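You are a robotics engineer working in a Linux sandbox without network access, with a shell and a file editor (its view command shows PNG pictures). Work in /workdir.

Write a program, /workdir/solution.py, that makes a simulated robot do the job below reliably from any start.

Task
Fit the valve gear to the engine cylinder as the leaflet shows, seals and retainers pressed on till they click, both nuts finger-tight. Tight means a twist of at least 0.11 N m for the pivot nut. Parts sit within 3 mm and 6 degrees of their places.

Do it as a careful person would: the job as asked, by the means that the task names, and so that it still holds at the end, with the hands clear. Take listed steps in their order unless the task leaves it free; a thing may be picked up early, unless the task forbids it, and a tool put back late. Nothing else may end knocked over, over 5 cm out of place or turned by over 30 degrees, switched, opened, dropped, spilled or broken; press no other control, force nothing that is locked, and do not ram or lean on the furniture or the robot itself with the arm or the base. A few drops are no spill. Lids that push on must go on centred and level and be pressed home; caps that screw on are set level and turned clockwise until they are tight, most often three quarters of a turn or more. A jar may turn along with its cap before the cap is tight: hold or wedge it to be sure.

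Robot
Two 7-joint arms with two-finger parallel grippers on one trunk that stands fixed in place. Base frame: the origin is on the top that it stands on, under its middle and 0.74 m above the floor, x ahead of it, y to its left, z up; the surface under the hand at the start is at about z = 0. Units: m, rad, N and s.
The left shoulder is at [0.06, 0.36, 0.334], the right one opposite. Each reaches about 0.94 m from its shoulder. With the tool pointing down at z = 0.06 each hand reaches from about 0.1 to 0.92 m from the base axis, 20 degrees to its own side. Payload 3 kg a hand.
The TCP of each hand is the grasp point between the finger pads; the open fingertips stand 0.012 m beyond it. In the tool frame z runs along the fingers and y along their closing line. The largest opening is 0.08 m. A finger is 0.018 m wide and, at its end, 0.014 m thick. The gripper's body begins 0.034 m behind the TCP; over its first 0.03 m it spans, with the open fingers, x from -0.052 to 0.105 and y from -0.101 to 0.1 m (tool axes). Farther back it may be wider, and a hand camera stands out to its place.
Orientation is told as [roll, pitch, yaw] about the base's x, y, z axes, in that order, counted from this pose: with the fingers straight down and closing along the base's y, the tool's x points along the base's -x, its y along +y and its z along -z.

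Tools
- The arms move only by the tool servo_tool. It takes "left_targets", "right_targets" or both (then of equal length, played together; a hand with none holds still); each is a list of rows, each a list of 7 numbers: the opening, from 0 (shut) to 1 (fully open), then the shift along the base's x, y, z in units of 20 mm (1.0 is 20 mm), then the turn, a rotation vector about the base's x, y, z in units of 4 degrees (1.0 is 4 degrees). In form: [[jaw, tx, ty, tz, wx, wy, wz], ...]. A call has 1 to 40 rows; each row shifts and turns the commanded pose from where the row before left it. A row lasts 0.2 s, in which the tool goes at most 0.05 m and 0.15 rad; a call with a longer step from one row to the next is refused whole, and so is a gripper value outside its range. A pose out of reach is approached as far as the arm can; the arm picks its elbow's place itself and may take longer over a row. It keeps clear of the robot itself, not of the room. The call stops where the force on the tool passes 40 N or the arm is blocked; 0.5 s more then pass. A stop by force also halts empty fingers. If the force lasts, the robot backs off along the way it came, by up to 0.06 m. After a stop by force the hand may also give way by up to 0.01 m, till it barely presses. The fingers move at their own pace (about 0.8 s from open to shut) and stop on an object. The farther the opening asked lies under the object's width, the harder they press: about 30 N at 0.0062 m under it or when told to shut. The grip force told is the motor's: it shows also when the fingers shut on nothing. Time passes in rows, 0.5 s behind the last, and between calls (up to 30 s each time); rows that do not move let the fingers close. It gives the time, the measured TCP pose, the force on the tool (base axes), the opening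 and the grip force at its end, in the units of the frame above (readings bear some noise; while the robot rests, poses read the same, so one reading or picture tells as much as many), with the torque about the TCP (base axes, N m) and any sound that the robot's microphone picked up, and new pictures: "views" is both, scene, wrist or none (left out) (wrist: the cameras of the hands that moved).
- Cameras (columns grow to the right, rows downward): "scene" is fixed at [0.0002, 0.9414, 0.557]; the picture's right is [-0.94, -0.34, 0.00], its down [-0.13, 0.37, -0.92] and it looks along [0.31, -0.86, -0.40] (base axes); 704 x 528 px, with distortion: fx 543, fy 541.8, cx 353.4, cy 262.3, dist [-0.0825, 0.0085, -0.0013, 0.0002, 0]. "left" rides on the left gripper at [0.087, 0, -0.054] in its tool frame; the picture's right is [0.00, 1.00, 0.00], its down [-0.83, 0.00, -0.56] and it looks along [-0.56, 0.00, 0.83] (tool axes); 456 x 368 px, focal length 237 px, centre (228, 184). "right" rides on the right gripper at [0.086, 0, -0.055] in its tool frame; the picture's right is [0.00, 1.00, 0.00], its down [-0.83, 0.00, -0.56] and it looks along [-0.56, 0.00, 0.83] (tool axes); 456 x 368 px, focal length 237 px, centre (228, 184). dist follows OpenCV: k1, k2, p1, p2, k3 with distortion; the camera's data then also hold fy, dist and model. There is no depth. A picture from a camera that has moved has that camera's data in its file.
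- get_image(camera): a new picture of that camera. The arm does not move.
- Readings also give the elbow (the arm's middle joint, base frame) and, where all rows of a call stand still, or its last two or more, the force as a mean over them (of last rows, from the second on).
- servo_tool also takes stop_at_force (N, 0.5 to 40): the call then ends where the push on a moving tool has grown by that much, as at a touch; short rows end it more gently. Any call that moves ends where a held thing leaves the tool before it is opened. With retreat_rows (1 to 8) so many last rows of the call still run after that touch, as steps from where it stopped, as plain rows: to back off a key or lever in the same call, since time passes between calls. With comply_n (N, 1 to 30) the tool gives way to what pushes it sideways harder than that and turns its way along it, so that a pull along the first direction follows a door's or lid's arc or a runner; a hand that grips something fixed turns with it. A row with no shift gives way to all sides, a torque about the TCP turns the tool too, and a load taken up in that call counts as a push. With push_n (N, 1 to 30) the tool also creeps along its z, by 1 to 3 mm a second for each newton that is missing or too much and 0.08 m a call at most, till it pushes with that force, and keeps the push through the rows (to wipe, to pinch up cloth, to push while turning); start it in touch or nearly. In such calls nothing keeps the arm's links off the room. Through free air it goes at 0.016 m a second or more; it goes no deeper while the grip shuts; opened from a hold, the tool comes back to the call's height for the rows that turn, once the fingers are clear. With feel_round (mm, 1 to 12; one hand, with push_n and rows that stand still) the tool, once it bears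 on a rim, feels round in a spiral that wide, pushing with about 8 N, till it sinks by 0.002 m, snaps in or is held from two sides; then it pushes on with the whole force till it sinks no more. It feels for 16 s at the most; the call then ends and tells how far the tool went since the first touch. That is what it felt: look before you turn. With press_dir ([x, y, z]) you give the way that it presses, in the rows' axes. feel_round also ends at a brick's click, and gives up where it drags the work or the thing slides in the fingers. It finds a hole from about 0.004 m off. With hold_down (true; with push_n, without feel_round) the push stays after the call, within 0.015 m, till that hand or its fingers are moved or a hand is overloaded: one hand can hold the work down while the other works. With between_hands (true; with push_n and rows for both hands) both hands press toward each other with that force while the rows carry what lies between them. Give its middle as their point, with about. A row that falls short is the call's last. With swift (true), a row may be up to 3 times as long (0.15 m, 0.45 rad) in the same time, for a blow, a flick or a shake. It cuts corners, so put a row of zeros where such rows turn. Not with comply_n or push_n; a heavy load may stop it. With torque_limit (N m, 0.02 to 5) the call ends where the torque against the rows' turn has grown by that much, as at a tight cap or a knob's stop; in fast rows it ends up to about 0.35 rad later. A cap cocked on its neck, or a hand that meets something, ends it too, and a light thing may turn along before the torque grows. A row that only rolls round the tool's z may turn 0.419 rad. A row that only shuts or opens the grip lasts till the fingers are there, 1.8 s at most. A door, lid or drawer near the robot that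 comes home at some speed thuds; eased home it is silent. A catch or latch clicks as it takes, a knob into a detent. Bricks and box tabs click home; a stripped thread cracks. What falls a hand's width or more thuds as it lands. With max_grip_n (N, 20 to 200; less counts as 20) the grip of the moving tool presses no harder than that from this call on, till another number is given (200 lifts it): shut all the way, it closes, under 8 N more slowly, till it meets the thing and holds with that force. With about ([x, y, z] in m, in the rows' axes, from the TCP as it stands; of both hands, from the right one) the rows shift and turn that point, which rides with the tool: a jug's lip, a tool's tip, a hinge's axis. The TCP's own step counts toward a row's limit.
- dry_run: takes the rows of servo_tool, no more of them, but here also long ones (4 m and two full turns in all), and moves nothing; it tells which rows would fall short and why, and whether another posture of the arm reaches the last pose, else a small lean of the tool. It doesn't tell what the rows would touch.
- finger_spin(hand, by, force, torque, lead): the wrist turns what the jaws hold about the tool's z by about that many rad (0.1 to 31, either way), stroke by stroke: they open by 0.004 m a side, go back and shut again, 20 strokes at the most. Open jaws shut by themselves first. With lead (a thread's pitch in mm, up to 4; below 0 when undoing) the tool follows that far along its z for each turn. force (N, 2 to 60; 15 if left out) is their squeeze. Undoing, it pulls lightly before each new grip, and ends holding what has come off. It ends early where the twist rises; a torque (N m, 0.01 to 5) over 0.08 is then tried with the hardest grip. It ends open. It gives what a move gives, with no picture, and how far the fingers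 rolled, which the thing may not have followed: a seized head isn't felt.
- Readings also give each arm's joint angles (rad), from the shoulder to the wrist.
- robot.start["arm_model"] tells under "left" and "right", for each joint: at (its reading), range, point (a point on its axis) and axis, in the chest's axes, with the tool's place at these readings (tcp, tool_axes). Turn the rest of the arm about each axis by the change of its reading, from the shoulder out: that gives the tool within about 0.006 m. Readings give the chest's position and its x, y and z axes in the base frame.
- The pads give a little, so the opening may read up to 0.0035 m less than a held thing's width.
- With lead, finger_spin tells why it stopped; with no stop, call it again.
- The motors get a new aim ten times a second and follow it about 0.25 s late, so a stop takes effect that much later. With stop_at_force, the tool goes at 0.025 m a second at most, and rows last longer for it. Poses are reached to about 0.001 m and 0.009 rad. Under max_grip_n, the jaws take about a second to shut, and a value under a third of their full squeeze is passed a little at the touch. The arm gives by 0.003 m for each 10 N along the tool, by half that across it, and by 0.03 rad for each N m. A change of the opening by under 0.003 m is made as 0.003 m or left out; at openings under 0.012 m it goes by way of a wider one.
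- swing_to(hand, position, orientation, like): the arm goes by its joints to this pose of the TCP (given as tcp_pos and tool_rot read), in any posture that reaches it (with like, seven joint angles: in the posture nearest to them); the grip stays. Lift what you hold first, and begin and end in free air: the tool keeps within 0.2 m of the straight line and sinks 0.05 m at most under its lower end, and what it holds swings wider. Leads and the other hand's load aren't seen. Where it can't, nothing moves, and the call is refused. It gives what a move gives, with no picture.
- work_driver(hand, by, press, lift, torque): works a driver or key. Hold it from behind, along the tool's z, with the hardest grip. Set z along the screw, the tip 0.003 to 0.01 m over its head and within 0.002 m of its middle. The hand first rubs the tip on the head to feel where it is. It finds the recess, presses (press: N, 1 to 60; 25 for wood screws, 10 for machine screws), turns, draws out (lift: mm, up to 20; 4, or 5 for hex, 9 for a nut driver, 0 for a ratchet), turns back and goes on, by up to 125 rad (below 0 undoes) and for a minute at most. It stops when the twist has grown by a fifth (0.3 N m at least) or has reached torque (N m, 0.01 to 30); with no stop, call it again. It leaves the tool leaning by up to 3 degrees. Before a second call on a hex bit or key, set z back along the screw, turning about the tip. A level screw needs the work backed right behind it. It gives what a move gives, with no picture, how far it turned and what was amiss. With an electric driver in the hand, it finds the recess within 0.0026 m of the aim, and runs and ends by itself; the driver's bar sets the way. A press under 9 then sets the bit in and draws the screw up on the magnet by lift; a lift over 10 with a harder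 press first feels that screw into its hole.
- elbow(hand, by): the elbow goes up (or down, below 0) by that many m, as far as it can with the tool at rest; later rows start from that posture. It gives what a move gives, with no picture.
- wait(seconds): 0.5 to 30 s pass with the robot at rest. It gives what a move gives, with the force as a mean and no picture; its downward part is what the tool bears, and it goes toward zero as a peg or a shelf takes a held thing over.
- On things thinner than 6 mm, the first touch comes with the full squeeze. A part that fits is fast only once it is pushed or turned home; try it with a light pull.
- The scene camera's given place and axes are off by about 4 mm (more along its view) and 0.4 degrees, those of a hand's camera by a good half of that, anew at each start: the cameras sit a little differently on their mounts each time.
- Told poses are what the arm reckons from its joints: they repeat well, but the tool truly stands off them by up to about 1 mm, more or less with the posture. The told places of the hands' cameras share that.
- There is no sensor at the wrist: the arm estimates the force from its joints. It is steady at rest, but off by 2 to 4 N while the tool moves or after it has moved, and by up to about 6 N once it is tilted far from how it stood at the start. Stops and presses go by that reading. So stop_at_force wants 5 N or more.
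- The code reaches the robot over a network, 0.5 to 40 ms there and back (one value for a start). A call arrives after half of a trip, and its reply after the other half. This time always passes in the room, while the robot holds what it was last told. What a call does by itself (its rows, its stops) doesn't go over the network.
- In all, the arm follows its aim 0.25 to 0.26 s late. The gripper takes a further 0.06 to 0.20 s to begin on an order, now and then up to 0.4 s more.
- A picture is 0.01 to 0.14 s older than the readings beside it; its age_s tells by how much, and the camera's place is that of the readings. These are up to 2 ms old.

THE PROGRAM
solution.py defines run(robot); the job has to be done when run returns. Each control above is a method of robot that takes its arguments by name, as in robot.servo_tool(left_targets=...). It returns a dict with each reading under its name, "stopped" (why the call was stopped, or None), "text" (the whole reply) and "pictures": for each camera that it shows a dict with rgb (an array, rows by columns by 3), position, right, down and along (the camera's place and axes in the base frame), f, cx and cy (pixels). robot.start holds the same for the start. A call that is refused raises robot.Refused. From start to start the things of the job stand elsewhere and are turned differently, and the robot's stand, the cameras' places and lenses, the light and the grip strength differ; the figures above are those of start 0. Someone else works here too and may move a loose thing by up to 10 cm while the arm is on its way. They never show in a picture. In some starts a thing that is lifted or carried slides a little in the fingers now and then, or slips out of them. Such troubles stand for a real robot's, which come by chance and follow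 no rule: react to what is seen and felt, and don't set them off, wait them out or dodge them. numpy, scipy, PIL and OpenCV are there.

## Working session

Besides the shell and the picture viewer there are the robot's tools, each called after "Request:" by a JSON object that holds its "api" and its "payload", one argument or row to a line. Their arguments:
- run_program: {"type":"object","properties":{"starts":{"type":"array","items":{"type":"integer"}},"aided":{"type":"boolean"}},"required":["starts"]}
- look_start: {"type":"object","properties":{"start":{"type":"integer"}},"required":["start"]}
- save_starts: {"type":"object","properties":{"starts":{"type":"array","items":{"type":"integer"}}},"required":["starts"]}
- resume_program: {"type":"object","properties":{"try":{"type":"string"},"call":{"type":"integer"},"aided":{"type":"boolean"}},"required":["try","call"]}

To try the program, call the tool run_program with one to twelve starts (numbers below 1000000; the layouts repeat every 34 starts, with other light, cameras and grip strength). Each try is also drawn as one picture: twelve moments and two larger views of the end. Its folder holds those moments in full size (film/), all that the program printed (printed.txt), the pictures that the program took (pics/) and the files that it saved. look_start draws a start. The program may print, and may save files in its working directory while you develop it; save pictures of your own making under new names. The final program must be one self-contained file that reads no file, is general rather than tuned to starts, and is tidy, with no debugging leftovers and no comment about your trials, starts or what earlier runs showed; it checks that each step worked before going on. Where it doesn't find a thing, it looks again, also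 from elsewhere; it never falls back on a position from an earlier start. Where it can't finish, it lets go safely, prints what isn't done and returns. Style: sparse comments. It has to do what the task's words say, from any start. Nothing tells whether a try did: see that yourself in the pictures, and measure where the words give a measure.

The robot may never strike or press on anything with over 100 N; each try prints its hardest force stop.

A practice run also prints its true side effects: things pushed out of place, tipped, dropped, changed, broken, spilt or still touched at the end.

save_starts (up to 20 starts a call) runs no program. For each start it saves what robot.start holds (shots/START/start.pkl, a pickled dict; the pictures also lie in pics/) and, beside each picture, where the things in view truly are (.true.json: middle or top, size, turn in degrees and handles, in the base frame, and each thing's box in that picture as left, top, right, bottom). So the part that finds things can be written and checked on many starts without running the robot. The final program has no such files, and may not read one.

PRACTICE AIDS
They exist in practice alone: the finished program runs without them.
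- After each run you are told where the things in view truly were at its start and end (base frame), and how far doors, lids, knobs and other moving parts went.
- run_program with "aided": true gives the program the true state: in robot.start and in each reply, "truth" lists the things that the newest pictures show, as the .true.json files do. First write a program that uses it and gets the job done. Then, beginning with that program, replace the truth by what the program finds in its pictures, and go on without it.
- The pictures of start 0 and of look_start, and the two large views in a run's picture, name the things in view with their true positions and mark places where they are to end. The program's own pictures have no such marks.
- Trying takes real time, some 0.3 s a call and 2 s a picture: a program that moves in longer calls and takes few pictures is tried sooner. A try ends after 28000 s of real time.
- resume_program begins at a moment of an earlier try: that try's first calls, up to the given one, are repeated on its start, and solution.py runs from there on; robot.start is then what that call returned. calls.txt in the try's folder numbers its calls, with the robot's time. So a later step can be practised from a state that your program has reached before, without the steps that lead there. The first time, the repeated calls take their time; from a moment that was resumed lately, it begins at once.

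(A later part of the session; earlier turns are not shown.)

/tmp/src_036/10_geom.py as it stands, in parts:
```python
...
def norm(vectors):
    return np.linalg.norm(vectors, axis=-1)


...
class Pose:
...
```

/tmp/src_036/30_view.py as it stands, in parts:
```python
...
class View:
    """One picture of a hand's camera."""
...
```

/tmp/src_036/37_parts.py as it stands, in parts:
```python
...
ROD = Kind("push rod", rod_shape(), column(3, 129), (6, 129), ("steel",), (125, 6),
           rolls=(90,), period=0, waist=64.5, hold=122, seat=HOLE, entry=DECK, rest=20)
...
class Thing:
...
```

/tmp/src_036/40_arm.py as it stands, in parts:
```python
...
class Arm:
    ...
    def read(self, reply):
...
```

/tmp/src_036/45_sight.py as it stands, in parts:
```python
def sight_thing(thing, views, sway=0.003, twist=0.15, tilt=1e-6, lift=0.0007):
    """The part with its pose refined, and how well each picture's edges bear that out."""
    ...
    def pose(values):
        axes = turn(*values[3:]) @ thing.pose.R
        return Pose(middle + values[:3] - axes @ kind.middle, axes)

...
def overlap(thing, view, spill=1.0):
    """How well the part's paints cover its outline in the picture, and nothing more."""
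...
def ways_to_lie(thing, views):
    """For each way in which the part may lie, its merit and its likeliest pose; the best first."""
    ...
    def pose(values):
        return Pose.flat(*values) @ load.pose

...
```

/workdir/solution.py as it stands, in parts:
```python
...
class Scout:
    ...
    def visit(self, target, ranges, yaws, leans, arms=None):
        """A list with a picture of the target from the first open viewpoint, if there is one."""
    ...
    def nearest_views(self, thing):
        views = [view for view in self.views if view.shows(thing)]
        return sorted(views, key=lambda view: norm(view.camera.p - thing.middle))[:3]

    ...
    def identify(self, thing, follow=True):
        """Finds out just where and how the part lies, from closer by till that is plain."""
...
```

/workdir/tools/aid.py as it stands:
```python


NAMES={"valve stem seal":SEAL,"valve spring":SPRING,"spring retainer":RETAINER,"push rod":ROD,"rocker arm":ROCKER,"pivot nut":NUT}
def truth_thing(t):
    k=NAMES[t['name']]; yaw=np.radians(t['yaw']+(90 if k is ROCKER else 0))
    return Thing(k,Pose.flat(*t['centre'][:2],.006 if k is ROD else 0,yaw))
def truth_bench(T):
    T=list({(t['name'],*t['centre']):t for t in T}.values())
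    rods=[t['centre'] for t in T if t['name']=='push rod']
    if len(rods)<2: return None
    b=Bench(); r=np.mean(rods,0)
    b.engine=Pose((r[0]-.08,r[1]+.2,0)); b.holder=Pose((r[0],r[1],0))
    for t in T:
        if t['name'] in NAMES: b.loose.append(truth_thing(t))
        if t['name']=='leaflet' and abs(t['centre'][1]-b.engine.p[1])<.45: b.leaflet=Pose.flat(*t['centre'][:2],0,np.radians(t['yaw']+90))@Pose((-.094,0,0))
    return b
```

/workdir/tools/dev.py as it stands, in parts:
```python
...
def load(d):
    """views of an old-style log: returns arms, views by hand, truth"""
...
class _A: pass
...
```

```bash
cd /workdir; for s in 237 233 236 231; do echo == $s; grep -v '^  see\|^  load\|^survey\|^  holder\|^calib' runs/037_start$s/log.txt | cut -c1-150 | head -60; done
```

```text
== 237
push rod -21 left True [  79.68 -175.96   70.19] 0 lean 0.00
  grip 0.0053 0.006 [0.43 0.21 0.2 ]
   !! 51 servo_tool ['heard: thud']
DROPPED push rod [ 0.39 -0.03  0.33]
TROUBLE dropped on purpose [ 0.39 -0.03  0.33] 
  lies 0 [(90, 1.17)] T[0, 0, 0]/90
  lies 2 [(90, 0.72)] T[-3, 0, 1]/90
  lies 3 [(90, 0.65)] T[-3, 3, 0]/90
  support push rod 3 0.65 0.4384298745986057
TROUBLE no push rod lies where one seemed to [ 0.36 -0.05  0.22] 
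  lies 0 [(90, 1.2)] T[0, 1, 1]/90
  lies 2 [(90, 0.91)] T[0, -5, 0]/90
  lies 3 [(90, 1.07)] T[0, 0, 0]/90
  support push rod 3 1.07 0.49018665697607
push rod -21 right False [  33.86 -138.08    3.54] 90 lean 0.21
  grip 0.0042 0.006 [-1.49  0.24 -0.29]
  staged [ 299.6  -200.69    2.34] 90 T[2, -2, -1]/90
push rod -21 right True [  80.21 -223.93   69.97] 0 lean 0.00
  grip 0.0053 0.006 [-0.12 -0.26 -0.45]
  engine [-0.19  0.12  0.3 ]
  held T[0, 0, -2]/0
  in -6.6  
  down 6.7 
  home -1.3 stopped in row 13 (right hand) 
  rod end -21 [0.72]
  lies 0 [(90, 0.06)] T[0, -2, 0]/90
  lies 2 [(90, 0.54)] T[-1, -5, 0]/90
  lies 3 [(90, 0.93)] T[-2, -1, -1]/90
  support push rod 3 0.93 0.5227514091347392
push rod 21 left True [ -43.3  -279.63    2.46] 90 lean 0.80
  grip 0.0046 0.006 [-0.79  0.25  1.41]
   !! 225 servo_tool ['heard: thud']
DROPPED push rod [ 0.31 -0.    0.33]
TROUBLE dropped on purpose [ 0.31 -0.    0.33] 
  lies 0 [(90, 1.06)] T[-1, 0, 0]/90
  lies 2 [(90, 0.68)] T[1, -6, 0]/90
  lies 3 [(90, 0.68)] T[-1, -5, 0]/90
  support push rod 3 0.68 0.5042722665800224
TROUBLE no push rod lies where one seemed to [ 0.37 -0.03  0.23] 
  rod end 21 [0.16 0.31 0.18]
  lies 0 [(90, 1.11)] T[-2, 0, 0]/90
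  lies 2 [(90, 0.67)] T[1, -6, 0]/90
  lies 3 [(90, 0.68)] T[-2, -5, 0]/90
  support push rod 3 0.68 0.5104997151771927
TROUBLE no push rod lies where one seemed to [ 0.37 -0.03  0.22] 
  rod end 21 [0.18 0.31 0.19]
  lies 0 [(90, 1.1)] T[-2, 0, 0]/90
  lies 2 [(90, 0.65)] T[2, -5, 0]/90
  lies 3 [(90, 0.64)] T[0, -5, 0]/90
  support push rod 3 0.64 0.5101239879691409
TROUBLE no push rod lies where one seemed to [ 0.37 -0.03  0.22] 
  rod end 21 [0.15 0.3  0.19]
MEM 344 CPU 95
== 233
  refused right [ 1.05  0.16  0.02  2.15 -0.01  0.83  1.08] [ 1.33  0.59  0.06  1.48 -0.12  1.14 -0.77]
  refused right [ 1.2   0.55  0.13  1.38 -0.16  1.13 -0.7 ] [ 1.33  0.59  0.06  1.48 -0.12  1.14 -0.77]
  refused right [ 1.32  0.47 -0.09  1.41 -0.12  1.17 -0.91] [ 1.33  0.59  0.06  1.48 -0.12  1.14 -0.77]
  refused right [ 1.25  0.51  0.07  1.5  -0.21  1.05 -0.96] [ 1.33  0.59  0.06  1.48 -0.12  1.14 -0.77]
  visit the arm can't get there
  refused right [ 1.25  0.51  0.07  1.5  -0.21  1.05 -0.96] [ 1.14  0.81  0.33  1.17 -0.36  1.2  -1.59]
  refused right [ 1.05  0.7   0.24  1.06 -0.17  1.09 -1.51] [ 1.14  0.81  0.33  1.17 -0.36  1.2  -1.59]
  refused right [ 1.    0.73  0.36  1.17 -0.24  0.96 -1.58] [ 1.14  0.81  0.33  1.17 -0.36  1.2  -1.59]
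  refused right [ 0.94  0.77  0.5   1.27 -0.32  0.83 -1.64] [ 1.14  0.81  0.33  1.17 -0.36  1.2  -1.59]
  visit the arm can't get there
push rod -21 right True [  79.95 -224.2    70.1 ] 0 lean 0.00
  grip 0.0053 0.006 [-0.2   0.3   0.35]
   !! 77 servo_tool ['heard: thud']
DROPPED push rod [0.33 0.01 0.33]
TROUBLE dropped on purpose [0.33 0.01 0.33] 
  lies 0 [(90, 1.15)] T[0, 1, 0]/90
  lies 2 [(90, 1.1)] T[1, 1, 0]/90
  support push rod 2 1.1 0.5629172183936306
push rod -21 left True [  31.97 -201.62    2.94] 90 lean 0.90
  grip 0.0046 0.006 [1.09 0.24 1.06]
   !! 122 servo_tool ['heard: thud', 'stopped in row 16 (left hand): the held thing left the tool; the commanded pose is now the measured one']
TROUBLE a part slipped out of the fingers [ 0.31 -0.13  0.33] stopped in row 16 (left hand): the held thing left the tool;
  lies 0 [(90, 1.03)] T[-1, 1, 0]/90
  lies 2 [(90, 0.81)] T[1, 0, 0]/90
  lies 3 [(90, 0.89)] T[0, -1, 0]/90
  support push rod 3 0.89 0.4573779991191256
push rod -21 left True [  33.39 -203.29    3.14] 90 lean 0.90
  grip 0.0046 0.006 [ 0.04 -0.1   0.04]
  engine [0.07 0.46 0.39]
  held T[1, -1, -2]/1
  in -7.1  thud
  down 25.4 stopped in row 16 (left hand):
  feel 25.4
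  home 25.4 stopped in row 16 (left hand): thud
  rod end -21 [0.19]
  rod end -21 [0.83 0.74 0.62]
push rod 21 right True [  79.38 -176.6    69.41] 0 lean 0.00
  grip 0.0053 0.006 [ 0.47 -0.4  -0.4 ]
   !! 222 servo_tool ['heard: thud']
DROPPED push rod [0.34 0.02 0.33]
TROUBLE dropped on purpose [0.34 0.02 0.33] 
  rod end 21 [0.18 0.29 0.14]
  lies 0 [(107, 0.6)] T[1, -2, -4]/69
  lies 2 [(111, 0.72)] T[1, -5, -1]/69
  lies 3 [(90, 0.35)] T[-4, 20, -23]/69
  support push rod 3 0.35 0.287539366030557
TROUBLE no push rod lies where one seemed to [0.41 0.03 0.23] 
  rod end 21 [0.16 0.28 0.17]
push rod 21 right True [  79.47 -224.1    70.33] 0 lean 0.00
TROUBLE the push rod is no longer there [ 0.37 -0.09  0.16] 
  rod end 21 [0.12 0.31 0.18]
  lies 0 [(112, 0.96)] T[1, 0, 1]/69
  lies 2 [(90, 0.4)] T[20, -1, -23]/69
  lies 0 [(112, 0.95)] T[1, 0, 1]/69
  lies 2 [(111, 0.91)] T[1, -17, 8]/69
  lies 3 [(112, 0.7)] T[0, -4, 2]/69
  support push rod 3 0.7 0.4729121278271804
TROUBLE no push rod lies where one seemed to [0.38 0.03 0.23] 
  rod end 21 [0.16 0.23 0.22]
push rod 21 right True [  78.42 -177.1    69.25] 0 lean 0.00
== 236
push rod -21 left True [  79.88 -223.67   70.49] 0 lean 0.00
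  grip 0.0051 0.006 [ 0.11 -0.1   0.04]
   !! 52 servo_tool ['heard: thud, thud']
DROPPED push rod [ 0.4  -0.02  0.33]
TROUBLE dropped on purpose [ 0.4  -0.02  0.33] 
  rod end -21 [0.16 0.13 0.33]
  rod end 21 [0.12 0.25 0.14]
push rod -21 left True [  79.8  -175.4    70.36] 0 lean 0.00
  grip 0.0051 0.006 [-0.09  0.09  0.46]
  engine [-0.21  0.2   0.33]
  held T[0, 0, -1]/0
  in -6.6  thud, thud
  down 6.8 
  home -0.3 stopped in row 10 (left hand): thud, thud
  rod end -21 [0.64]
  lies 0 [(108, 0.65)] T[0, -1, 2]/70
  lies 2 [(90, 0.5)] T[6, 10, -22]/70
  lies 3 [(108, 0.59)] T[2, 7, -3]/70
  support push rod 3 0.59 0.3882808522368147
TROUBLE no push rod lies where one seemed to [0.4  0.04 0.22] 
  rod end 21 [0.15 0.26 0.12]
push rod 21 right True [  78.74 -175.72   70.69] 0 lean 0.00
TROUBLE the push rod is no longer there [ 0.42 -0.05  0.16] 
  rod end 21 [0.16 0.32 0.18]
push rod 21 right True [  79.38 -223.38   70.69] 0 lean 0.00
TROUBLE the push rod is no longer there [ 0.42 -0.09  0.16] 
  rod end 21 [0.13 0.27 0.17]
  lies 0 [(90, 0.98)] T[123, -477, -22]/70
  lies 2 [(135, 0.72)] T[90, -473, 23]/70
  lies 3 [(90, 0.98)] T[124, -469, -22]/70
  support push rod 3 0.98 0.6451568745887871
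TROUBLE no push rod lies where one seemed to [ 0.43 -0.41  0.23] 
  rod end 21 [0.14 0.32 0.12]
  support push rod 0 [] []
TROUBLE no push rod lies where one seemed to [0.35 0.16 0.23] 
  rod end 21 [0.16 0.3  0.07]
  lies 0 [(113, 0.78)] T[-1, 4, 7]/70
  lies 0 [(109, 0.66)] T[1, -1, 4]/70
  lies 2 [(90, 0.19)] T[-13, -58, -82]/0
  lies 3 [(90, 0.26)] T[-14, 31, -22]/70
  support push rod 3 0.26 0.1359136171099616
TROUBLE no push rod lies where one seemed to [0.29 0.04 0.23] 
MEM 343 CPU 112
== 231
push rod -21 left True [  79.04 -176.72   71.17] 0 lean 0.00
  grip 0.0053 0.006 [0.05 0.24 0.59]
   !! 51 servo_tool ['heard: thud']
DROPPED push rod [ 0.41 -0.09  0.33]
TROUBLE dropped on purpose [ 0.41 -0.09  0.33] 
  rod end -21 [0.21 0.31 0.28]
  rod end 21 [0.18 0.27 0.22]
push rod -21 left True [  79.79 -224.54   70.01] 0 lean 0.00
  grip 0.0053 0.006 [-0.1  -0.23  0.29]
  engine [ 0.1  -0.04  0.01]
  held T[0, 1, -2]/0
  in -6.8  thud
  down 6.2 
  home -1.2 stopped in row 13 (left hand): thud
  rod end -21 [0.74]
  lies 0 [(90, 0.9)] T[125, -341, -40]/90
  lies 2 [(90, 0.65)] T[119, -341, -40]/90
  lies 3 [(141, 0.67)] T[21, -376, 96]/90
  support push rod 3 0.67 0.3756712878803237
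TROUBLE no push rod lies where one seemed to [ 0.43 -0.46  0.22] 
  rod end 21 [0.22 0.2  0.18]
  lies 0 [(88, 0.71)] T[-2, -15, 2]/90
  lies 2 [(90, 0.42)] T[-11, -9, -40]/90
  lies 3 [(90, 0.32)] T[-11, -7, -40]/90
  support push rod 3 0.32 0.22593013937957385
TROUBLE no push rod lies where one seemed to [ 0.39 -0.16  0.22] 
  rod end 21 [0.14 0.21 0.2 ]
push rod 21 right True [  80.81 -224.73   70.89] 0 lean 0.00
TROUBLE the push rod is no longer there [ 0.42 -0.14  0.16] 
  rod end 21 [0.16 0.25 0.21]
  support push rod 0 [] []
TROUBLE no push rod lies where one seemed to [0.35 0.11 0.22] 
  rod end 21 [0.17 0.22 0.18]
push rod 21 left True [  80.04 -175.79   70.74] 0 lean 0.00
TROUBLE the push rod is no longer there [ 0.42 -0.09  0.16] 
  rod end 21 [0.13 0.23 0.17]
  lies 0 [(89, 0.99)] T[-1, 1, -1]/90
  lies 0 [(88, 0.62)] T[1, 1, 4]/90
  lies 2 [(90, 0.29)] T[0, -11, 1]/90
  lies 3 [(90, 0.39)] T[14, -65, -40]/90
  support push rod 3 0.39 0.17784306165693728
TROUBLE no push rod lies where one seemed to [ 0.42 -0.18  0.23] 
MEM 341 CPU 110
```

```bash
cd /workdir; cat src/45_sight.py; sed -n 1,200p src/46_find.py | sed -n 45,106p
```

```text
def sight_thing(thing, views, sway=0.003, twist=0.15, tilt=1e-6, lift=0.0007):
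    """The part with its pose refined, and how well each picture's edges bear that out."""
    kind, middle = thing.kind, thing.middle

    def pose(values):
        axes = turn(*values[3:]) @ thing.pose.R
        return Pose(middle + values[:3] - axes @ kind.middle, axes)

    values, support = fit_edges(kind.shape, views, lambda values, view: view.camera.inverse() @ pose(values),
                                np.zeros(6), (sway, sway, lift, tilt, tilt, twist), search=True)
    return Thing(kind, pose(values)), support


def overlap(thing, view, spill=1.0):
    """How well the part's paints cover its outline in the picture, and nothing more."""
    kind = thing.kind
    hulls = [thing.pose(hull) for hull in kind.shape.hulls]
    labels = np.zeros(view.clear.shape, np.uint8)
    for index in np.argsort([-norm(hull.mean(0) - view.camera.p) for hull in hulls]):
        corners = cv2.convexHull(np.int32(8 * np.clip(view.project(hulls[index]), -2000, 2000)))
        cv2.fillConvexPoly(labels, corners, int(index % len(kind.paints)) + 1, shift=3)
    around = (cv2.dilate(labels, np.ones((17, 17))) > 0) & (labels == 0)
    met = spilt = 0.0
    for label, name in enumerate(kind.paints, 1):
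        paint = view.paints[name] * view.clear
        spilt += paint[around].sum()
        if kind is NUT:
            paint = np.maximum(paint, 0.6 * view.paints["dim"] * view.clear)
        met += paint[labels == label].sum()
    return met / (view.clear[labels > 0].sum() + spill * spilt + 10)


def judged(thing, views, **leeway):
    thing, support = sight_thing(thing, views, **leeway)
    return support.mean() + np.mean([overlap(thing, view) for view in views]), thing


def propped_rod(rod, views):
    """The pose near the rod's own, at any slope, in which it best covers a thin line of steel."""
    chance, ticks = np.random.default_rng(0), np.linspace(-0.06, 0.06, 13)[:, None, None]
    ends = rod.pose([(0, 0, 0), (0, 0, ROD.height)])
    for spread, eye in itertools.product((0.02, 0.01, 0.004, 0.002), [view.camera.p for view in views]):
        steps = chance.normal(0, spread, (1500, 2, 3)) + chance.normal(0, 0.025, (1500, 2, 1)) * unit(ends - eye)
        trials = ends + steps * np.linspace(0, 1, 1500)[:, None, None]
        trials[..., 2] = np.abs(trials[..., 2])
        middles, ways, merit = trials.mean(1), unit(trials[:, 1] - trials[:, 0]), 0
        for view in views:
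            paint = cv2.GaussianBlur(view.paints["steel"] * view.beside_fingers, (0, 0), 200 * spread)
            aside = (0.006 + 0.5 * spread) * unit(np.cross(ways, middles - view.camera.p))
            on, *beside = (sample(paint, view.project(middles + ticks * ways + k * aside)) for k in (0, 1, -1))
            merit += np.maximum(on - np.maximum(*beside), 0).mean(0) ** 0.5
        middle, way = middles[merit.argmax()], ways[merit.argmax()]
        ends = middle + np.outer((-0.5, 0.5), way) * ROD.height
    return Pose(ends[0], turn(0, 0, np.arctan2(way[0], -way[1])) @ turn(np.arccos(way[2]), 0, 0))


def ways_to_lie(thing, views):
    """For each way in which the part may lie, its merit and its likeliest pose; the best first."""
    kind, ranking, merit = thing.kind, [], operator.itemgetter(0)
    for roll, flip in itertools.product(kind.rolls, (0, np.pi) if kind is ROCKER else (0,)):
        if kind in (ROD, ROCKER):
            yaws = [thing.pose.yaw + flip]
        else:
            yaws = np.arange(0, 6.2, np.pi / 6) if np.sin(roll) > 0.5 else np.arange(0, kind.period + 0.01, 0.36)
        flat = max((judged(Thing(kind, kind.lying(thing.middle * (1, 1, 0), yaw, roll)), views) for yaw in yaws),
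                   key=merit)
        options, spot, yaw = [flat], flat[1].middle * (1, 1, 0), flat[1].pose.yaw
        for guess in [propped_rod(flat[1], views)] if kind is ROD else \
                [kind.lying(spot, yaw, roll, pitch).raised(0.002) for pitch in (-0.5, -0.2, 0, 0.2, 0.5)]:
            score, propped = judged(Thing(kind, guess), views, tilt=0.02 if kind is ROD else 0.15, lift=0.003)
            slope = propped.pose.R[:, 2] @ flat[1].pose.R[:, 2]
            if propped.lowest > -0.002 and slope < (0.999 if kind is ROD else 0.99):
                options.append((score - 0.15, propped))
        ranking.append(max(options, key=merit))
    return sorted(ranking, key=merit, reverse=True)


def sight_load(load, view):
    """The held part with its pose refined. It is taken to sit as it did, unless it has plainly slid."""
    camera, fits = (view.arm.mount @ view.arm.fix).inverse(), []
    leeways = [((7e-4, 5e-4, 2e-4), False)] + [((0.002, 5e-4, 0.002), True)] * (load.kind not in (SPRING, ROD))

    def pose(values):
        return Pose.flat(*values) @ load.pose

    for spread, search in leeways:
        values, support = fit_edges(load.kind.shape, [view], lambda values, _: camera @ pose(values),
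                                    np.zeros(4), (*spread, 0.02), (5, 3, 2, 1.5, 1.5), True, search)
        fits.append((support[0] - 0.12 * search, Thing(load.kind, pose(values))))
    say('  load', [((t.middle - load.middle) * 1000, round(s, 2)) for s, t in fits])
    return max(fits, key=operator.itemgetter(0))[1]


def sight_engine(engine, views, fitted):
    values = fit_edges(engine_shape(fitted), views, lambda values, view: view.camera.inverse() @ engine.shifted(values),
                       np.zeros(3), [0.0006] * 3, (3, 2, 1.5, 1.5))[0]
    return engine.shifted(values)


def calibrate(engine, views, fitted=()):
    """The camera's offset on its mount and the engine's pose, from several pictures of it."""
    def place(values, view):
        return (view.told @ Pose.step(values)).inverse() @ Pose.flat(*values[6:])

    values, support = fit_edges(engine_shape(fitted), views, place, np.r_[np.zeros(6), engine.p, engine.yaw],
                                [0.003] * 3 + [0.005] * 5 + [0.003, 0.02], (10, 7, 5, 3, 2, 1.5, 1.5))
    return Pose.step(values), Pose.flat(*values[6:]), support
                        (0.03, 0.85))
    return best_placed(HOLDER, views, [guesses[0].shifted(by) for by in block(range(-20, 21, 10), (-8, 0, 8), (0,))])


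def find_leaflet(views, engine):
    along = np.linspace(-203, 203, 21)
    inside = np.r_[on_leaflet(along, 7), on_leaflet((-203, 203), np.c_[20:200:30])] * MM
    outside = np.r_[block((-10,), along[::2], (0,)), block((6,), (-280, -250, -235, -222, 222, 235, 250, 280), (5,))]
    guesses = likeliest(views, "pale", inside, outside, engine.p[:2] + (0.09, -0.25), engine.p[:2] + (0.28, 0.3),
                        np.arange(-0.28, 0.29, 0.04), 0.008)
    return best_placed(LEAFLET, views, guesses[:1])


class Chart:
    """The colours just above the bench, as the views agree on them, between two corners."""
    PITCH = 0.0015

    def __init__(self, views, low, high):
        self.places = lattice(low, high, self.PITCH, [0.009])[:, :, 0]
        total, sums = np.zeros(self.places.shape[:2], np.float32), {}
        for view in views:
            pixels = view.project(self.places)
            weight = np.float32(view.sees(pixels) * (0.3 / norm(self.places - view.camera.p)) ** 3)
            total += weight
            for name, paint in view.paints.items():
                sums[name] = sums.get(name, 0) + weight * sample(paint, pixels)
        self.paints = {name: value / (total + 0.03) for name, value in sums.items()}

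    def spots(self, kind, others):
        """Merit, place and direction of the patches that look like the part, apart from the others."""
        length, width = kind.patch
        ticks = np.arange(-(length // 3 + 9), length // 3 + 10) * self.PITCH / MM
        grid = np.stack(np.meshgrid(ticks, ticks, indexing="ij"), -1)
        merit, yaws = np.zeros((2, *self.places.shape[:2]), np.float32)
        for yaw in np.arange(0, np.pi, width / length / 2) if length > width else [0.0]:
            local = np.abs(grid @ turn(0, 0, yaw)[:2, :2])
            beyond = norm(np.maximum(local - ((length - width) / 2, 0), 0)) - width / 2
            inside, around = beyond < 0, (beyond > 4) & (beyond < 9)
            kernel = inside / inside.sum() - 1.3 * around / around.sum()
            match = np.max([share * cv2.filter2D(self.paints[name], -1, kernel)
                            for name, share in zip(kind.paints, (1, 0.8))], 0)
            yaws[match > merit] = yaw + np.pi / 2 * (kind is ROD)
            merit = np.maximum(merit, match)
        peaks = np.argwhere((merit > 0.15) & (merit == ndimage.maximum_filter(merit, max(13, length // 3))))
        return [(merit[i, j], self.places[i, j] - 0.009 * UP, yaws[i, j]) for i, j in peaks
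                if all(gap_between(balls(self.places[i, j], 0), other.solid) > 0.003 for other in others)]


def find_clutter(views, known, low, high):
    """Balls over what else stands on the bench: the columns of space that no view looks through."""
    places = lattice(low, high, 0.01, np.arange(0.004, 0.16, 0.014))
    free, filled = np.zeros((2, *places.shape[:3]), bool)
    for view in views:
        pixels, plain = view.project(places), ~ndimage.binary_opening(view.paints["any"] > 0.6)
        off = sample(np.float32(ndimage.distance_transform_edt(plain)), pixels)
        off *= norm(places - view.camera.p) / view.focal[0]
        free |= view.sees(pixels) & (off > 0.007)
        filled |= view.sees(pixels) & (off < 0.004)
    for solid in known:
        free |= KDTree(solid[:, :2]).query(places[:, :, :1, :2])[0] < 0.02 + solid[:, 3].max()
    taken = np.logical_and.accumulate(~free, 2) & filled[..., :1]
    return balls(places[taken & ~ndimage.binary_erosion(taken)], 0.002)
```

```bash
cd /workdir; cat tools/state.py; for s in 231 233 236 237; do echo == $s; python3 - <<E
import re
L=open('/workdir/runs/037_start$s/calls.txt').read().split('\n')
print(' '.join(l.split()[0] for l in L if 'get_image' in l))
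E
done; grep -n "class Recorder" -A40 tools/*.py | head -70
```

```text
import sys,pickle,os,resource
d,stop,fn=sys.argv[1],int(sys.argv[2]),sys.argv[3]; os.chdir('/tmp')
f=open(d+'/rec.pkl','rb'); a=pickle.load(f)
if isinstance(a,tuple): st,log=a
else:
    st,log=a,[]
    while True:
        try: log.append(pickle.load(f))
        except Exception: break
G={}; exec(compile(open(d+'/solution.py').read(),'sol','exec'),G); G['Scout'].off=lambda s,t:''
class Stop(BaseException): pass
REF=[]
class Robot:
    class Refused(Exception): pass
    start=st; i=0
    def __getattr__(s,name):
        def call(**k):
            if s.i>=min(stop,len(log)): raise Stop()
            n,kk,o=log[s.i]
            if n!=name or (name=='swing_to' and max(abs(x-y) for x,y in zip(k['like'],kk['like']))>1e-3):
                if name=='swing_to': REF.append((s.i,k)); raise s.Refused('replay')
                print('DIVERGED',s.i,n,name); raise Stop()
            s.i+=1; return o
        return call
jobs=[]; init=G['Scout'].__init__
def new(s,r): jobs.append(s); init(s,r)
G['Scout'].__init__=new
try: G['_run'](Robot())
except Stop: pass
j=jobs[0]; b=j.bench; P=lambda p:p and (p.p,p.R)
pickle.dump(dict(fix=[P(b.engine),P(b.holder),P(b.leaflet)],clutter=b.clutter,fitted=[(k.name,s) for k,s in b.fitted],loose=[(t.kind.name,P(t.pose)) for t in b.loose],
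  arms=[(P(a.fix),P(a.engine),a.load and (a.load.kind.name,P(a.load.pose)),a.jaw) for a in j.arms],busy=j.arms.index(j.busy),refused=REF),open(fn,'wb'))
print('MEM',resource.getrusage(0).ru_maxrss//1000,'CPU',int(resource.getrusage(0).ru_utime))
== 231
5 8 10 12 14 16 18 20 22 24 26 28 30 32 34 40 43 46 48 56 58 60 62 64 66 68 70 72 79 81 83 85 87 89 94 96 98 100 102 104 106 108 110 116 119 122 124 129 131 141 148 153 158 163 165 167 169 171 173 175 177 179 182 185 191 193 197 199 201 203 205 207 211 216 221 224 226 228 230 232 236 238 240 242 244 249 251 253 255 257 259 261 263 265 274 277 281 286 288 290 292 294 296 298 300 306 311 313 315 317 319 321 323 325 327 329 331 333 335 337 339 341 343 345 351 356 358 360 362 364 366 368 370 372 379 382 386 388 390 392 394 396 398 400 402 405 408 414 416 420 422 424 426 428 430 435 440 445 450 459
== 233
4 7 9 11 13 15 17 24 26 28 30 32 43 45 47 49 51 53 55 57 66 69 72 74 83 85 87 89 91 93 95 97 101 106 114 117 120 122 128 130 132 139 141 143 145 147 151 156 161 173 176 179 181 186 188 194 198 200 202 211 214 217 219 227 229 231 233 239 241 243 245 247 252 254 256 258 260 264 266 268 270 272 276 282 288 291 293 295 297 299 301 303 305 307 312 317 319 321 323 325 327 329 331 333 342 345 350 352 354 356 358 360 362 364 366 372 377 379 381 383 385 387 389 391 393 398 403 408 413 418 423 427 429 431 437 439 441 443 445 447 449 454 461 463 469 471 473 475 477 479 488 491
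== 236
6 9 11 13 15 17 19 21 23 25 27 29 31 33 35 41 44 47 49 57 59 61 63 65 67 69 71 73 80 82 84 86 88 90 95 97 99 101 103 105 107 109 111 117 120 123 125 130 132 139 146 152 157 160 162 164 166 168 170 172 174 176 179 181 187 189 194 196 198 200 202 204 213 216 220 222 224 226 228 230 232 234 237 240 245 247 249 251 253 255 257 259 261 270 273 277 282 284 286 288 290 292 294 296 302 307 309 311 313 315 317 319 321 323 330 335 340 345 351 353 355 357 359 361 363 365 370 375 377 379 381 383 385 387 389 391 393 395 397 399 401 403 405 407 409 412 414 421 423 428 430 432 434 436 438 442 448 454 459 467
== 237
5 8 10 12 14 16 18 20 22 24 26 28 30 32 34 40 43 46 48 56 58 60 62 64 66 68 70 75 77 79 81 83 87 92 100 103 105 107 109 111 113 115 117 124 129 134 142 145 148 150 163 166 169 171 176 178 186 196 201 206 214 217 220 222 230 232 234 236 238 243 245 247 251 256 261 264 269 271 273 275 277 279 281 283 289 294 296 299 302 304 306 308 310 312 317 322 327 331 333 335 337 339 341 343 345 347 352 357 359 362 365 367 369 371 373 375 382 387 392 397 399 401 403 405 407 409 411 413 416 419 425 427 431 433 435 437 439 441
tools/rec.py:4:class Recorder:
tools/rec.py-5-    def __init__(s, robot):
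tools/rec.py-6-        s._r = robot; s.start = robot.start; s.Refused = robot.Refused; s.n = -1; s.f = open('rec.pkl', 'wb'); pickle.dump(s.start, s.f); s.truth = robot.start.get('truth')
tools/rec.py-7-    def __getattr__(s, name):
tools/rec.py-8-        def call(**k):
tools/rec.py-9-            o = getattr(s._r, name)(**k); s.n += 1; pickle.dump((name, k, o), s.f); s.f.flush()
tools/rec.py-10-            odd=[l[:130] for l in o['text'].split('\n') if not l.startswith(('t:','left_','right_','chest','left joints','right joints','stopped: None','taken','every row','fingers rolled','strokes','heard: snap')) and not any(w in l for w in('as much as was asked','since the first touch','it sank and bears','twist at the wrist','stops so far','hardest press of'))]
tools/rec.py-11-            if odd: say('   !!',s.n,name,odd)
tools/rec.py-12-            if o.get('truth'): s.truth = o['truth']
tools/rec.py-13-            return o
tools/rec.py-14-        return call
tools/rec.py-15-    def save(s):
tools/rec.py-16-        import resource; say('MEM', resource.getrusage(0).ru_maxrss // 1000, 'CPU', int(resource.getrusage(0).ru_utime))
tools/rec.py-17-np.set_printoptions(precision=2, suppress=True, linewidth=170)
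tools/rec.py-18-_f = open('log.txt', 'w')
tools/rec.py-19-def say(*a): print(' '.join(str(x) for x in a).replace('np.float64','').replace('np.float32','').replace('array',''), file=_f, flush=True)
```

```bash
cd /workdir; sed -n 1,110p src/30_view.py; ls -d runs/0*/ | sed 's/_start.*//' | uniq -c | tail -14; grep -l "support push rod" runs/03*/log.txt | wc -l; nproc; free -g | head -2
```

```text
SPOKES = 1.06 * unit(block(*[(-1, 0, 1)] * 3))


class View:
    """One picture of a hand's camera."""

    def __init__(self, picture, arm):
        self.arm, self.opening = arm, arm.opening
        self.told = camera_pose(picture)
        self.tool = self.told @ arm.mount.inverse()
        rgb = picture["rgb"].astype(np.float32)
        self.size = np.array(rgb.shape[1::-1])
        self.focal = np.array([picture["f"], picture.get("fy", picture["f"])])
        self.centre = np.array([picture["cx"], picture["cy"]]) - 0.5
        if picture.get("dist") is not None:
            lens = np.c_[np.r_[np.diag(self.focal), [[0, 0]]], np.r_[self.centre, 1]]
            rgb = cv2.undistort(rgb, lens, np.array(picture["dist"], float))
        self.smooth = cv2.GaussianBlur(rgb, (0, 0), 0.6)
        self.clear = np.ones(rgb.shape[:2], np.float32)
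        for side in (1, -1):
            for piece in FINGER:
                self.cover(balls(self.tool((piece + (0, self.opening / 2, 0)) * (1, side, 1)), 0.0003))
        self.beside_fingers = self.clear.copy()

    @property
    def camera(self):
        return self.told @ self.arm.fix

    def tint(self):
        """How much greener, bluer and lighter each pixel is than the wood round it, in logs."""
        red, green, blue = cv2.split(np.log(self.smooth + 8))
        colour = np.dstack([green - red, blue - green, (red + green + blue) / 3])
        ahead = self.on_plane(np.dstack(np.meshgrid(*map(np.arange, self.size))), 0)[..., 0]
        warm = (self.beside_fingers > 0) & (colour[..., 0] < -0.18) & (colour[..., 1] < -0.27)
        likely = warm & (ahead > 0.05) & (ahead < 0.6)
        wood = np.median(colour[likely] if likely.sum() > 2000 else colour.reshape(-1, 3), 0)
        for reach, spread in ((25, (0.12, 0.15, 0.8)), (10, (0.07, 0.09, 0.45))):
            alike = np.float32(np.all(np.abs(colour - wood) < spread, -1) * self.beside_fingers)
            wood = (cv2.GaussianBlur(colour * alike[..., None], (0, 0), reach) + 0.02 * wood) \
                / (cv2.GaussianBlur(alike, (0, 0), reach)[..., None] + 0.02)
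        return cv2.split(np.float32(colour - wood))

    def paints(self):
        """How plainly each pixel shows each of the colours that matter, from 0 to 1."""
        green, blue, light = self.tint()
        paints = {"pale": ramp(blue, 0.05, 0.15),
                  "brown": ramp(0.5 * blue - green, 0.04, 0.1) * ramp(green, -0.02, -0.06),
                  "green": ramp(np.minimum(green + 0.3 * blue, green - blue), 0.08, 0.2) * ramp(light, 0.1, -0.1),
                  "brass": ramp(blue - 0.3 * np.minimum(light, 0), -0.08, -0.22),
                  "dark": ramp(blue + green, 0.05, 0.2) * ramp(light, -0.2, -0.45) * ramp(blue, -0.03, 0.05),
                  "steel": ramp(blue + 0.2 * np.maximum(light, 0), 0.04, 0.12) * ramp(light, -0.5, -0.25)}
        paints["any"] = np.max([*paints.values()], 0)
        paints["black"], paints["dim"] = paints["dark"] * ramp(green, 0.45, 0.3), ramp(light, -0.4, -0.7)
        return paints

    def pixels(self, local):
        return self.centre + self.focal * local[..., :2] / np.maximum(local[..., 2:], 1e-3)

    def project(self, points):
        return self.pixels(self.camera.inverse()(points))

    def on_plane(self, pixels, z):
        camera = self.camera
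        flat = (np.asarray(pixels) - self.centre) / self.focal
        rays = np.concatenate([flat, np.ones_like(flat[..., :1])], -1) @ camera.R.T
        return camera.p + rays * ((z - camera.p[2]) / np.minimum(rays[..., 2:], -1e-3))

    def cover(self, solid):
        """Marks the picture as out of sight within the hull of these balls."""
        local = self.camera.inverse()(solid[:, :3])[:, None] + solid[:, None, 3:] * SPOKES
        local = local[local[..., 2] > 0.01]
        if len(local):
            hull = cv2.convexHull(np.clip(self.pixels(local), -2e4, 2e4).round().astype(np.int32))
            cv2.fillConvexPoly(self.clear, hull, 0)
            cv2.polylines(self.clear, [hull], True, 0, 3)

    def uncover(self, solid):
        """Takes back what was covered of these balls, save by the fingers."""
        covered, self.clear = self.clear, np.ones_like(self.clear)
        self.cover(solid)
        self.clear = np.where(self.clear, covered, self.beside_fingers)

    def sees(self, pixels, covered_too=False):
        inside = np.all((pixels > 3) & (pixels < self.size - 4), -1)
        return inside & (covered_too | (sample(self.clear, pixels) > 0.99))

    def shows(self, thing):
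        return self.sees(self.project(thing.solid[:, :3])).mean() > (0.4 if thing.kind is ROD else 0.6)

    def trace(self, rows, placed):
        """Pixels and outward normals of edge rows; placed is the thing in the camera's frame."""
        pixels = self.pixels(placed(rows[:, :3]))
        along = unit(self.pixels(placed(rows[:, :3] + 1e-4 * rows[:, 3:6])) - pixels)
        normals = np.c_[along[:, 1], -along[:, 0]]
        outward = self.pixels(placed(rows[:, :3] + 1e-4 * rows[:, 6:9])) - pixels
        return pixels, normals * np.where(np.sum(normals * outward, 1) < 0, -1, 1)[:, None]

    def nearest_edges(self, pixels, normals, signs, reach):
        """Offsets along the normals to the likeliest edge within reach, with weights."""
        steps = np.arange(-reach - 1.5, reach + 1.6, 0.5)
        lines = pixels[:, None] + normals[:, None] * steps[:, None]
        along = np.c_[normals[:, 1], -normals[:, 0]][:, None]
        profile = sum(sample(self.smooth, lines + k * along) for k in (-0.8, 0, 0.8)) / 3
        slope = profile[:, 2:] - profile[:, :-2]
        strength = steepness(slope, signs[:, None]) * np.maximum(np.sqrt(90 / (profile.mean((1, 2)) + 20)), 1)[:, None]
        before, middle, after = strength[:, :-2], strength[:, 1:-1], strength[:, 2:]
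        steps = steps[2:-2]
        peaks = (middle >= before) & (middle > after)
        merit = peaks * middle / (middle + 12) * np.exp(-0.7 * (steps / reach) ** 2)
      2 runs/024
     12 runs/025
      1 runs/026
     12 runs/027
      1 runs/028
      1 runs/029
     11 runs/030
      4 runs/031
      4 runs/032
     12 runs/033
      8 runs/034
     12 runs/035
      8 runs/036
     10 runs/037
28
2
               total        used        free      shared  buff/cache   available
Mem:               3           0           3           0           0           3
```

```bash
cd /workdir; cat > tools/ident.py <<'E'
"""replays a run and saves every identify() of a rod: the views before and the close ones, with the truth"""
import sys,pickle,os
import numpy as np
d=os.path.abspath(sys.argv[1]); os.chdir('/tmp')
f=open(d+'/rec.pkl','rb'); st=pickle.load(f); log=[]
while True:
    try: log.append(pickle.load(f))
    except Exception: break
G={}; exec(compile(open(d+'/solution.py').read(),'sol','exec'),G); G['Scout'].off=lambda s,t:''
class Stop(BaseException): pass
class Robot:
    class Refused(Exception): pass
    start=st; i=0; truth=None
    def __getattr__(s,name):
        def call(**k):
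            if s.i>=len(log): raise Stop()
            n,kk,o=log[s.i]
            if n!=name or (name=='swing_to' and max(abs(x-y) for x,y in zip(k['like'],kk['like']))>1e-3):
                if name=='swing_to': raise s.Refused('replay')
                print('DIVERGED',s.i,n,name); raise Stop()
            s.i+=1; return o
        return call
rb=Robot(); V=G['View']; vinit=V.__init__; made=[]
def vnew(s,p,a): vinit(s,p,a); s.pic=p; s.i=rb.i-1; made[:]=made[-8:]+[s]
V.__init__=vnew
P=lambda p:p and (p.p,p.R)
def pack(v): return dict(pic=v.pic,arm=v.arm.name,opening=v.opening,fix=P(v.arm.fix),mount=P(v.arm.mount),clear=np.packbits(v.clear>0),i=v.i)
ident=G['Scout'].identify; cases=[]; visit=G['Scout'].visit; seen=[]
def vis(s,*a,**k):
    r=visit(s,*a,**k); seen.extend(r); return r
G['Scout'].visit=vis
def new(s,t,follow=True):
    if t.kind is not G['ROD'] or t.upright or not follow: return ident(s,t,follow)
    c=dict(run=d[-12:],i=rb.i,pose=P(t.pose),moved=t.moved,merit=t.merit,far=[pack(v) for v in s.nearest_views(t)],engine=P(s.bench.engine),holder=P(s.bench.holder),leaflet=P(s.bench.leaflet),
           fitted=[(k.name,x) for k,x in s.bench.fitted],loose=[(o.kind.name,P(o.pose)) for o in s.bench.loose if o is not t]); seen.clear(); c['ok']=False
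    try: ident(s,t); c['ok']=True
    finally:
        c['close']=[pack(v) for v in seen]; c['end']=P(t.pose)
        T={}
        for n,k,o in log[max(0,rb.i-45):rb.i+8][::1]:
            if o.get('pictures'):
                for x in o.get('truth') or []:
                    if x['name']=='push rod': T[tuple(np.round(x['centre'],2))]=x
        c['truth']=list(T.values()); cases.append(c)
G['Scout'].identify=new
try: G['_run'](rb)
except Stop: pass
pickle.dump(cases,open('/tmp/ident_'+d[-12:]+'.pkl','wb')); print(d[-12:],len(cases))
E
export OMP_NUM_THREADS=1; ls runs/037_start231; (for d in $(grep -l "support push rod" runs/037*/log.txt runs/036*/log.txt | xargs -n1 dirname); do echo $d; done | xargs -P2 -n1 timeout 400 python3 tools/ident.py > /tmp/ident.out 2>&1 &) ; sleep 560; cat /tmp/ident.out
```

```text
calls.txt
film
film.png
log.txt
pics
printed.txt
rec.pkl
solution.py
Not done: 2 x seal
Not done: 2 x spring
Not done: 2 x retainer
Not done: 2 x rocker arm
Not done: 2 x nut
037_start232 7
Stopped: the push rod would not go on
Not done: 2 x seal
Not done: 2 x spring
Not done: 2 x retainer
Not done: 1 x push rod
Not done: 2 x rocker arm
Not done: 2 x nut
037_start231 4
Not done: 2 x seal
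Not done: 2 x spring
Not done: 2 x retainer
Not done: 2 x rocker arm
Not done: 2 x nut
037_start234 4
Stopped: the push rod would not go on
Not done: 2 x seal
Not done: 2 x spring
Not done: 2 x retainer
Not done: 1 x push rod
Not done: 2 x rocker arm
Not done: 2 x nut
037_start233 4
Not done: 2 x seal
Not done: 2 x spring
Not done: 2 x retainer
Not done: 2 x rocker arm
Not done: 2 x nut
037_start235 5
Stopped: the push rod would not go on
Not done: 2 x seal
Not done: 2 x spring
Not done: 2 x retainer
Not done: 1 x push rod
Not done: 2 x rocker arm
Not done: 2 x nut
037_start236 4
Stopped: the push rod would not go on
Not done: 2 x seal
Not done: 2 x spring
Not done: 2 x retainer
Not done: 1 x push rod
Not done: 2 x rocker arm
Not done: 2 x nut
037_start237 6
Not done: 2 x seal
Not done: 2 x spring
Not done: 2 x retainer
Not done: 2 x rocker arm
Not done: 2 x nut
037_start238 2
Not done: 2 x seal
Not done: 2 x spring
Not done: 2 x retainer
Not done: 2 x rocker arm
Not done: 2 x nut
037_start240 5
Stopped: the push rod would not go on
Not done: 2 x seal
Not done: 2 x spring
Not done: 2 x retainer
Not done: 1 x push rod
Not done: 2 x rocker arm
Not done: 2 x nut
037_start239 8
036_start216 4
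```

```bash
cd /workdir; cat > /tmp/t21.py <<'E'
exec(open('/workdir/tools/dev.py').read())
def unpack(c):
    a=_A(); a.name=c['arm']; a.opening=c['opening']; a.fix=Pose(*c['fix']); a.mount=Pose(*c['mount'])
    v=View(c['pic'],a); v.clear=np.unpackbits(c['clear'])[:v.clear.size].reshape(v.clear.shape).astype(np.float32); return v
def err(t,T):
    x=min(T,key=lambda x:norm(x['centre']-t.middle)); d=t.middle-x['centre']; al=d@t.pose.R[:,2]
    return '%3d/%3d/%3d'%(abs(al)*1000,norm(d-al*t.pose.R[:,2])*1000,abs(np.degrees(np.arccos(abs(t.pose.R[2,2])))-min(x['tilt'],180-x['tilt'])))
def cases(pat):
    for fn in sorted(glob.glob('/tmp/ident_'+pat+'.pkl')):
        for c in pickle.load(open(fn,'rb')): yield c
if __name__=='__main__':
  for c in cases(sys.argv[1]):
    far=[unpack(v) for v in c['far']]; close=[unpack(v) for v in c['close']]; th=Thing(ROD,Pose(*c['pose'])); T=c['truth']
    out='%s %4d %s'%(c['run'][1:3]+c['run'][-3:],c['i'],'ok' if c['ok'] else '--')
    if len(far)>1:
        m,t=ways_to_lie(th,far)[0]; s=sight_thing(t,far)[1].mean()
        out+=' | far %.2f %.2f %s'%(m,s,err(t,T))
        if close and m>.3:
            t2,s2=sight_thing(t,far+close,tilt=.02,lift=.002)
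            out+=' | both %.2f %.2f ov %.2f %s'%(s2[:len(far)].mean(),s2[len(far):].mean(),np.mean([overlap(t2,v) for v in close]),err(t2,T))
    out+=' | end '+err(Thing(ROD,Pose(*c['end'])),T)
    print(out,flush=True)
E
OMP_NUM_THREADS=1 timeout 560 python3 /tmp/t21.py '037*'; grep start /tmp/ident.out | tail -8
```

```text
37231  142 -- | far 0.90 0.57 335/143/  0 | both 0.71 0.68 ov 0.34 341/138/  1 | end 339/131/  0
37231  207 -- | far 0.71 0.45  14/  3/  2 | both 0.54 0.28 ov 0.32  14/  3/  1 | end   9/ 41/  0
37231  327 -- | end 242/290/  0
37231  430 -- | far 0.99 0.57   0/  1/  0 | both 0.52 0.55 ov 0.46   2/  0/  0 | end  61/ 45/  0
37232   70 -- | far 0.88 0.54   0/  0/  0 | both 0.46 0.52 ov 0.39   0/  0/  0 | end   1/  1/  0
37232  103 ok | end   0/  0/  0
37232  183 ok | far 0.13 0.13   0/  2/  0 | end   0/  0/  0
37232  243 ok | far 1.21 0.72   0/  0/  0 | both 0.59 0.45 ov 0.33   0/  2/  0 | end   0/  0/  0
37232  297 ok | far 1.31 0.80   1/  0/  0 | both 0.79 0.65 ov 0.49   2/  0/  0 | end   0/  0/  0
37232  329 ok | far 0.93 0.64   3/  9/  0 | both 0.63 0.08 ov 0.04   1/  8/  0 | end   2/  4/  0
37232  367 ok | far 0.20 0.21 123/101/ 60 | end   3/  2/  0
37233   97 ok | far 1.15 0.65   0/  0/  0 | both 0.64 0.55 ov 0.54   1/  0/  0 | end   1/  0/  0
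37233  147 ok | far 1.03 0.46   0/  1/  0 | both 0.57 0.51 ov 0.43   1/  1/  0 | end   0/  0/  0
37233  272 -- | far 0.60 0.45   0/  4/  3 | both 0.42 0.39 ov 0.29   0/  3/  3 | end  21/ 24/ 20
37233  393 -- | far 0.96 0.70   0/  1/  0 | both 0.68 0.51 ov 0.45   0/  0/  0 | end  12/ 26/ 20
37234   70 ok | far 1.15 0.64   0/  0/  0 | both 0.67 0.42 ov 0.47   0/  0/  0 | end   0/  0/  0
37234  139 -- | far 0.04 0.11  57/131/ 40 | end   4/  1/  0
37234  182 ok | far 1.30 0.77   0/  0/  0 | both 0.76 0.40 ov 0.65   0/  0/  0 | end   0/  4/  0
37234  243 ok | far 1.05 0.48   0/  1/  0 | both 0.57 0.40 ov 0.59   0/  2/  0 | end   0/  0/  0
37235   76 ok | far 1.04 0.46   1/  0/  0 | both 0.45 0.49 ov 0.45   0/  2/  0 | end   0/  0/  0
37235  131 ok | far 1.22 0.62   1/  0/  0 | both 0.44 0.43 ov 0.49   1/  3/  0 | end   1/  3/  0
37235  198 ok | far 0.04 0.04   1/  0/  0 | end   0/  0/  0
37235  274 ok | far 1.14 0.68   0/  0/  0 | both 0.68 0.75 ov 0.55   0/  1/  0 | end   0/  1/  0
37235  310 ok | far 1.05 0.70   0/  1/  0 | both 0.70 0.07 ov 0.01   1/  1/  0 | end   0/  0/  0
37236  140 -- | far 0.65 0.47   1/  1/  1 | both 0.45 0.50 ov 0.39   1/  0/  0 | end  21/ 22/ 19
37236  323 -- | far 0.98 0.62 474/135/ 19 | both 0.62 0.76 ov 0.35 477/123/ 19 | end 471/126/ 19
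37236  391 -- | end 240/423/ 19
37236  438 -- | far 0.78 0.49   1/  7/  2 | both 0.51 0.29 ov 0.28   2/  6/  1 | end  13/ 36/ 19
37237   70 -- | far 1.17 0.71   0/  0/  0 | both 0.69 0.37 ov 0.59   0/  0/  0 | end   1/  3/  0
37237  117 ok | far 1.20 0.72   0/  0/  0 | both 0.71 0.43 ov 0.66   0/  0/  0 | end   0/  0/  0
37237  187 ok | far 0.06 0.06   0/  1/  0 | end   1/  2/  0
37237  247 -- | far 1.06 0.64   1/  0/  0 | both 0.70 0.36 ov 0.39   0/  2/  0 | end   0/  4/  0
37237  312 -- | far 1.11 0.71   1/  0/  0 | both 0.59 0.45 ov 0.28   0/  3/  0 | end   1/  5/  0
37237  375 -- | far 1.10 0.70   1/  0/  0 | both 0.67 0.47 ov 0.59   0/  0/  0 | end   0/  4/  0
37238   99 ok | far 1.32 0.83   0/  1/  0 | both 0.54 0.39 ov 0.43   0/  2/  0 | end   2/  0/  0
37238  167 ok | far 0.97 0.58   2/  1/  0 | both 0.57 0.39 ov 0.50   2/  4/  0 | end   2/  2/  0
37239   70 ok | far 0.91 0.55   1/  0/  1 | both 0.61 0.54 ov 0.48   1/  1/  0 | end   0/  2/  2
37239  136 ok | far 0.04 0.04   1/  0/  0 | end   0/  1/  0
37239  204 ok | far 1.03 0.44   0/  2/  0 | both 0.61 0.48 ov 0.48   0/  2/  0 | end   2/  0/  0
37239  265 ok | far 1.08 0.53   1/  3/  0 | both 0.49 0.36 ov 0.76   0/  3/  0 | end   1/  0/  0
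37239  297 ok | far 0.06 0.06   0/  0/  0 | end   1/  0/  0
37239  333 ok | far 0.04 0.04   1/  0/  0 | end   0/  0/  0
37239  379 ok | far 0.04 0.04   0/  0/  0 | end   0/  0/  0
37239  436 ok | far 1.21 0.62   0/  0/  0 | both 0.57 0.54 ov 0.52   0/  1/  0 | end   0/  0/  0
37240   70 -- | far 1.25 0.66   1/  1/  0 | both 0.61 0.45 ov 0.51   1/  3/  0 | end  12/  1/  0
37240  101 ok | far 1.29 0.63   2/  0/  0 | both 0.32 0.45 ov 0.56   0/  0/  0 | end  11/  1/  0
37240  183 ok | far 0.06 0.06   4/  5/  0 | end   0/  2/  0
37240  248 ok | far 0.90 0.51   1/  0/  0 | both 0.56 0.46 ov 0.46   0/  0/  0 | end   0/  0/  0
37240  288 ok | far 0.06 0.05   0/  0/  0 | end   0/  0/  0
037_start233 4
037_start235 5
037_start236 4
037_start237 6
037_start238 2
037_start240 5
037_start239 8
036_start216 4
```

```bash
cd /workdir; sleep 200; grep start /tmp/ident.out | tail -8; pgrep -f ident.py | wc -l; OMP_NUM_THREADS=1 timeout 360 python3 /tmp/t21.py '036*'
```

```text
037_start236 4
037_start237 6
037_start238 2
037_start240 5
037_start239 8
036_start216 4
036_start217 2
036_start220 3
5
36216  531 ok | far 0.74 0.46   2/  1/  0 | both 0.54 0.42 ov 0.58   2/  1/  0 | end   2/  0/  0
36216  584 -- | far 1.02 0.75   1/  1/  0 | both 0.69 0.43 ov 0.31   1/  2/  0 | end   4/  3/  2
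36216  649 ok | far 0.87 0.60   1/  0/  0 | both 0.51 0.47 ov 0.43   1/  2/  0 | end   1/  3/  2
36216  689 ok | far 0.10 0.07   2/  1/  0 | end   0/  3/  0
36217  796 ok | far 0.97 0.74   1/  2/  0 | both 0.74 0.69 ov 0.34   0/  0/  0 | end   3/  1/  1
36217  833 ok | far 0.09 0.08   3/  1/  0 | end   1/  1/  0
36220  774 ok | end   0/  1/  0
36220  852 ok | far 0.04 0.04   1/  0/  0 | end   1/  1/  0
36220  895 ok | end   0/  2/  0
```

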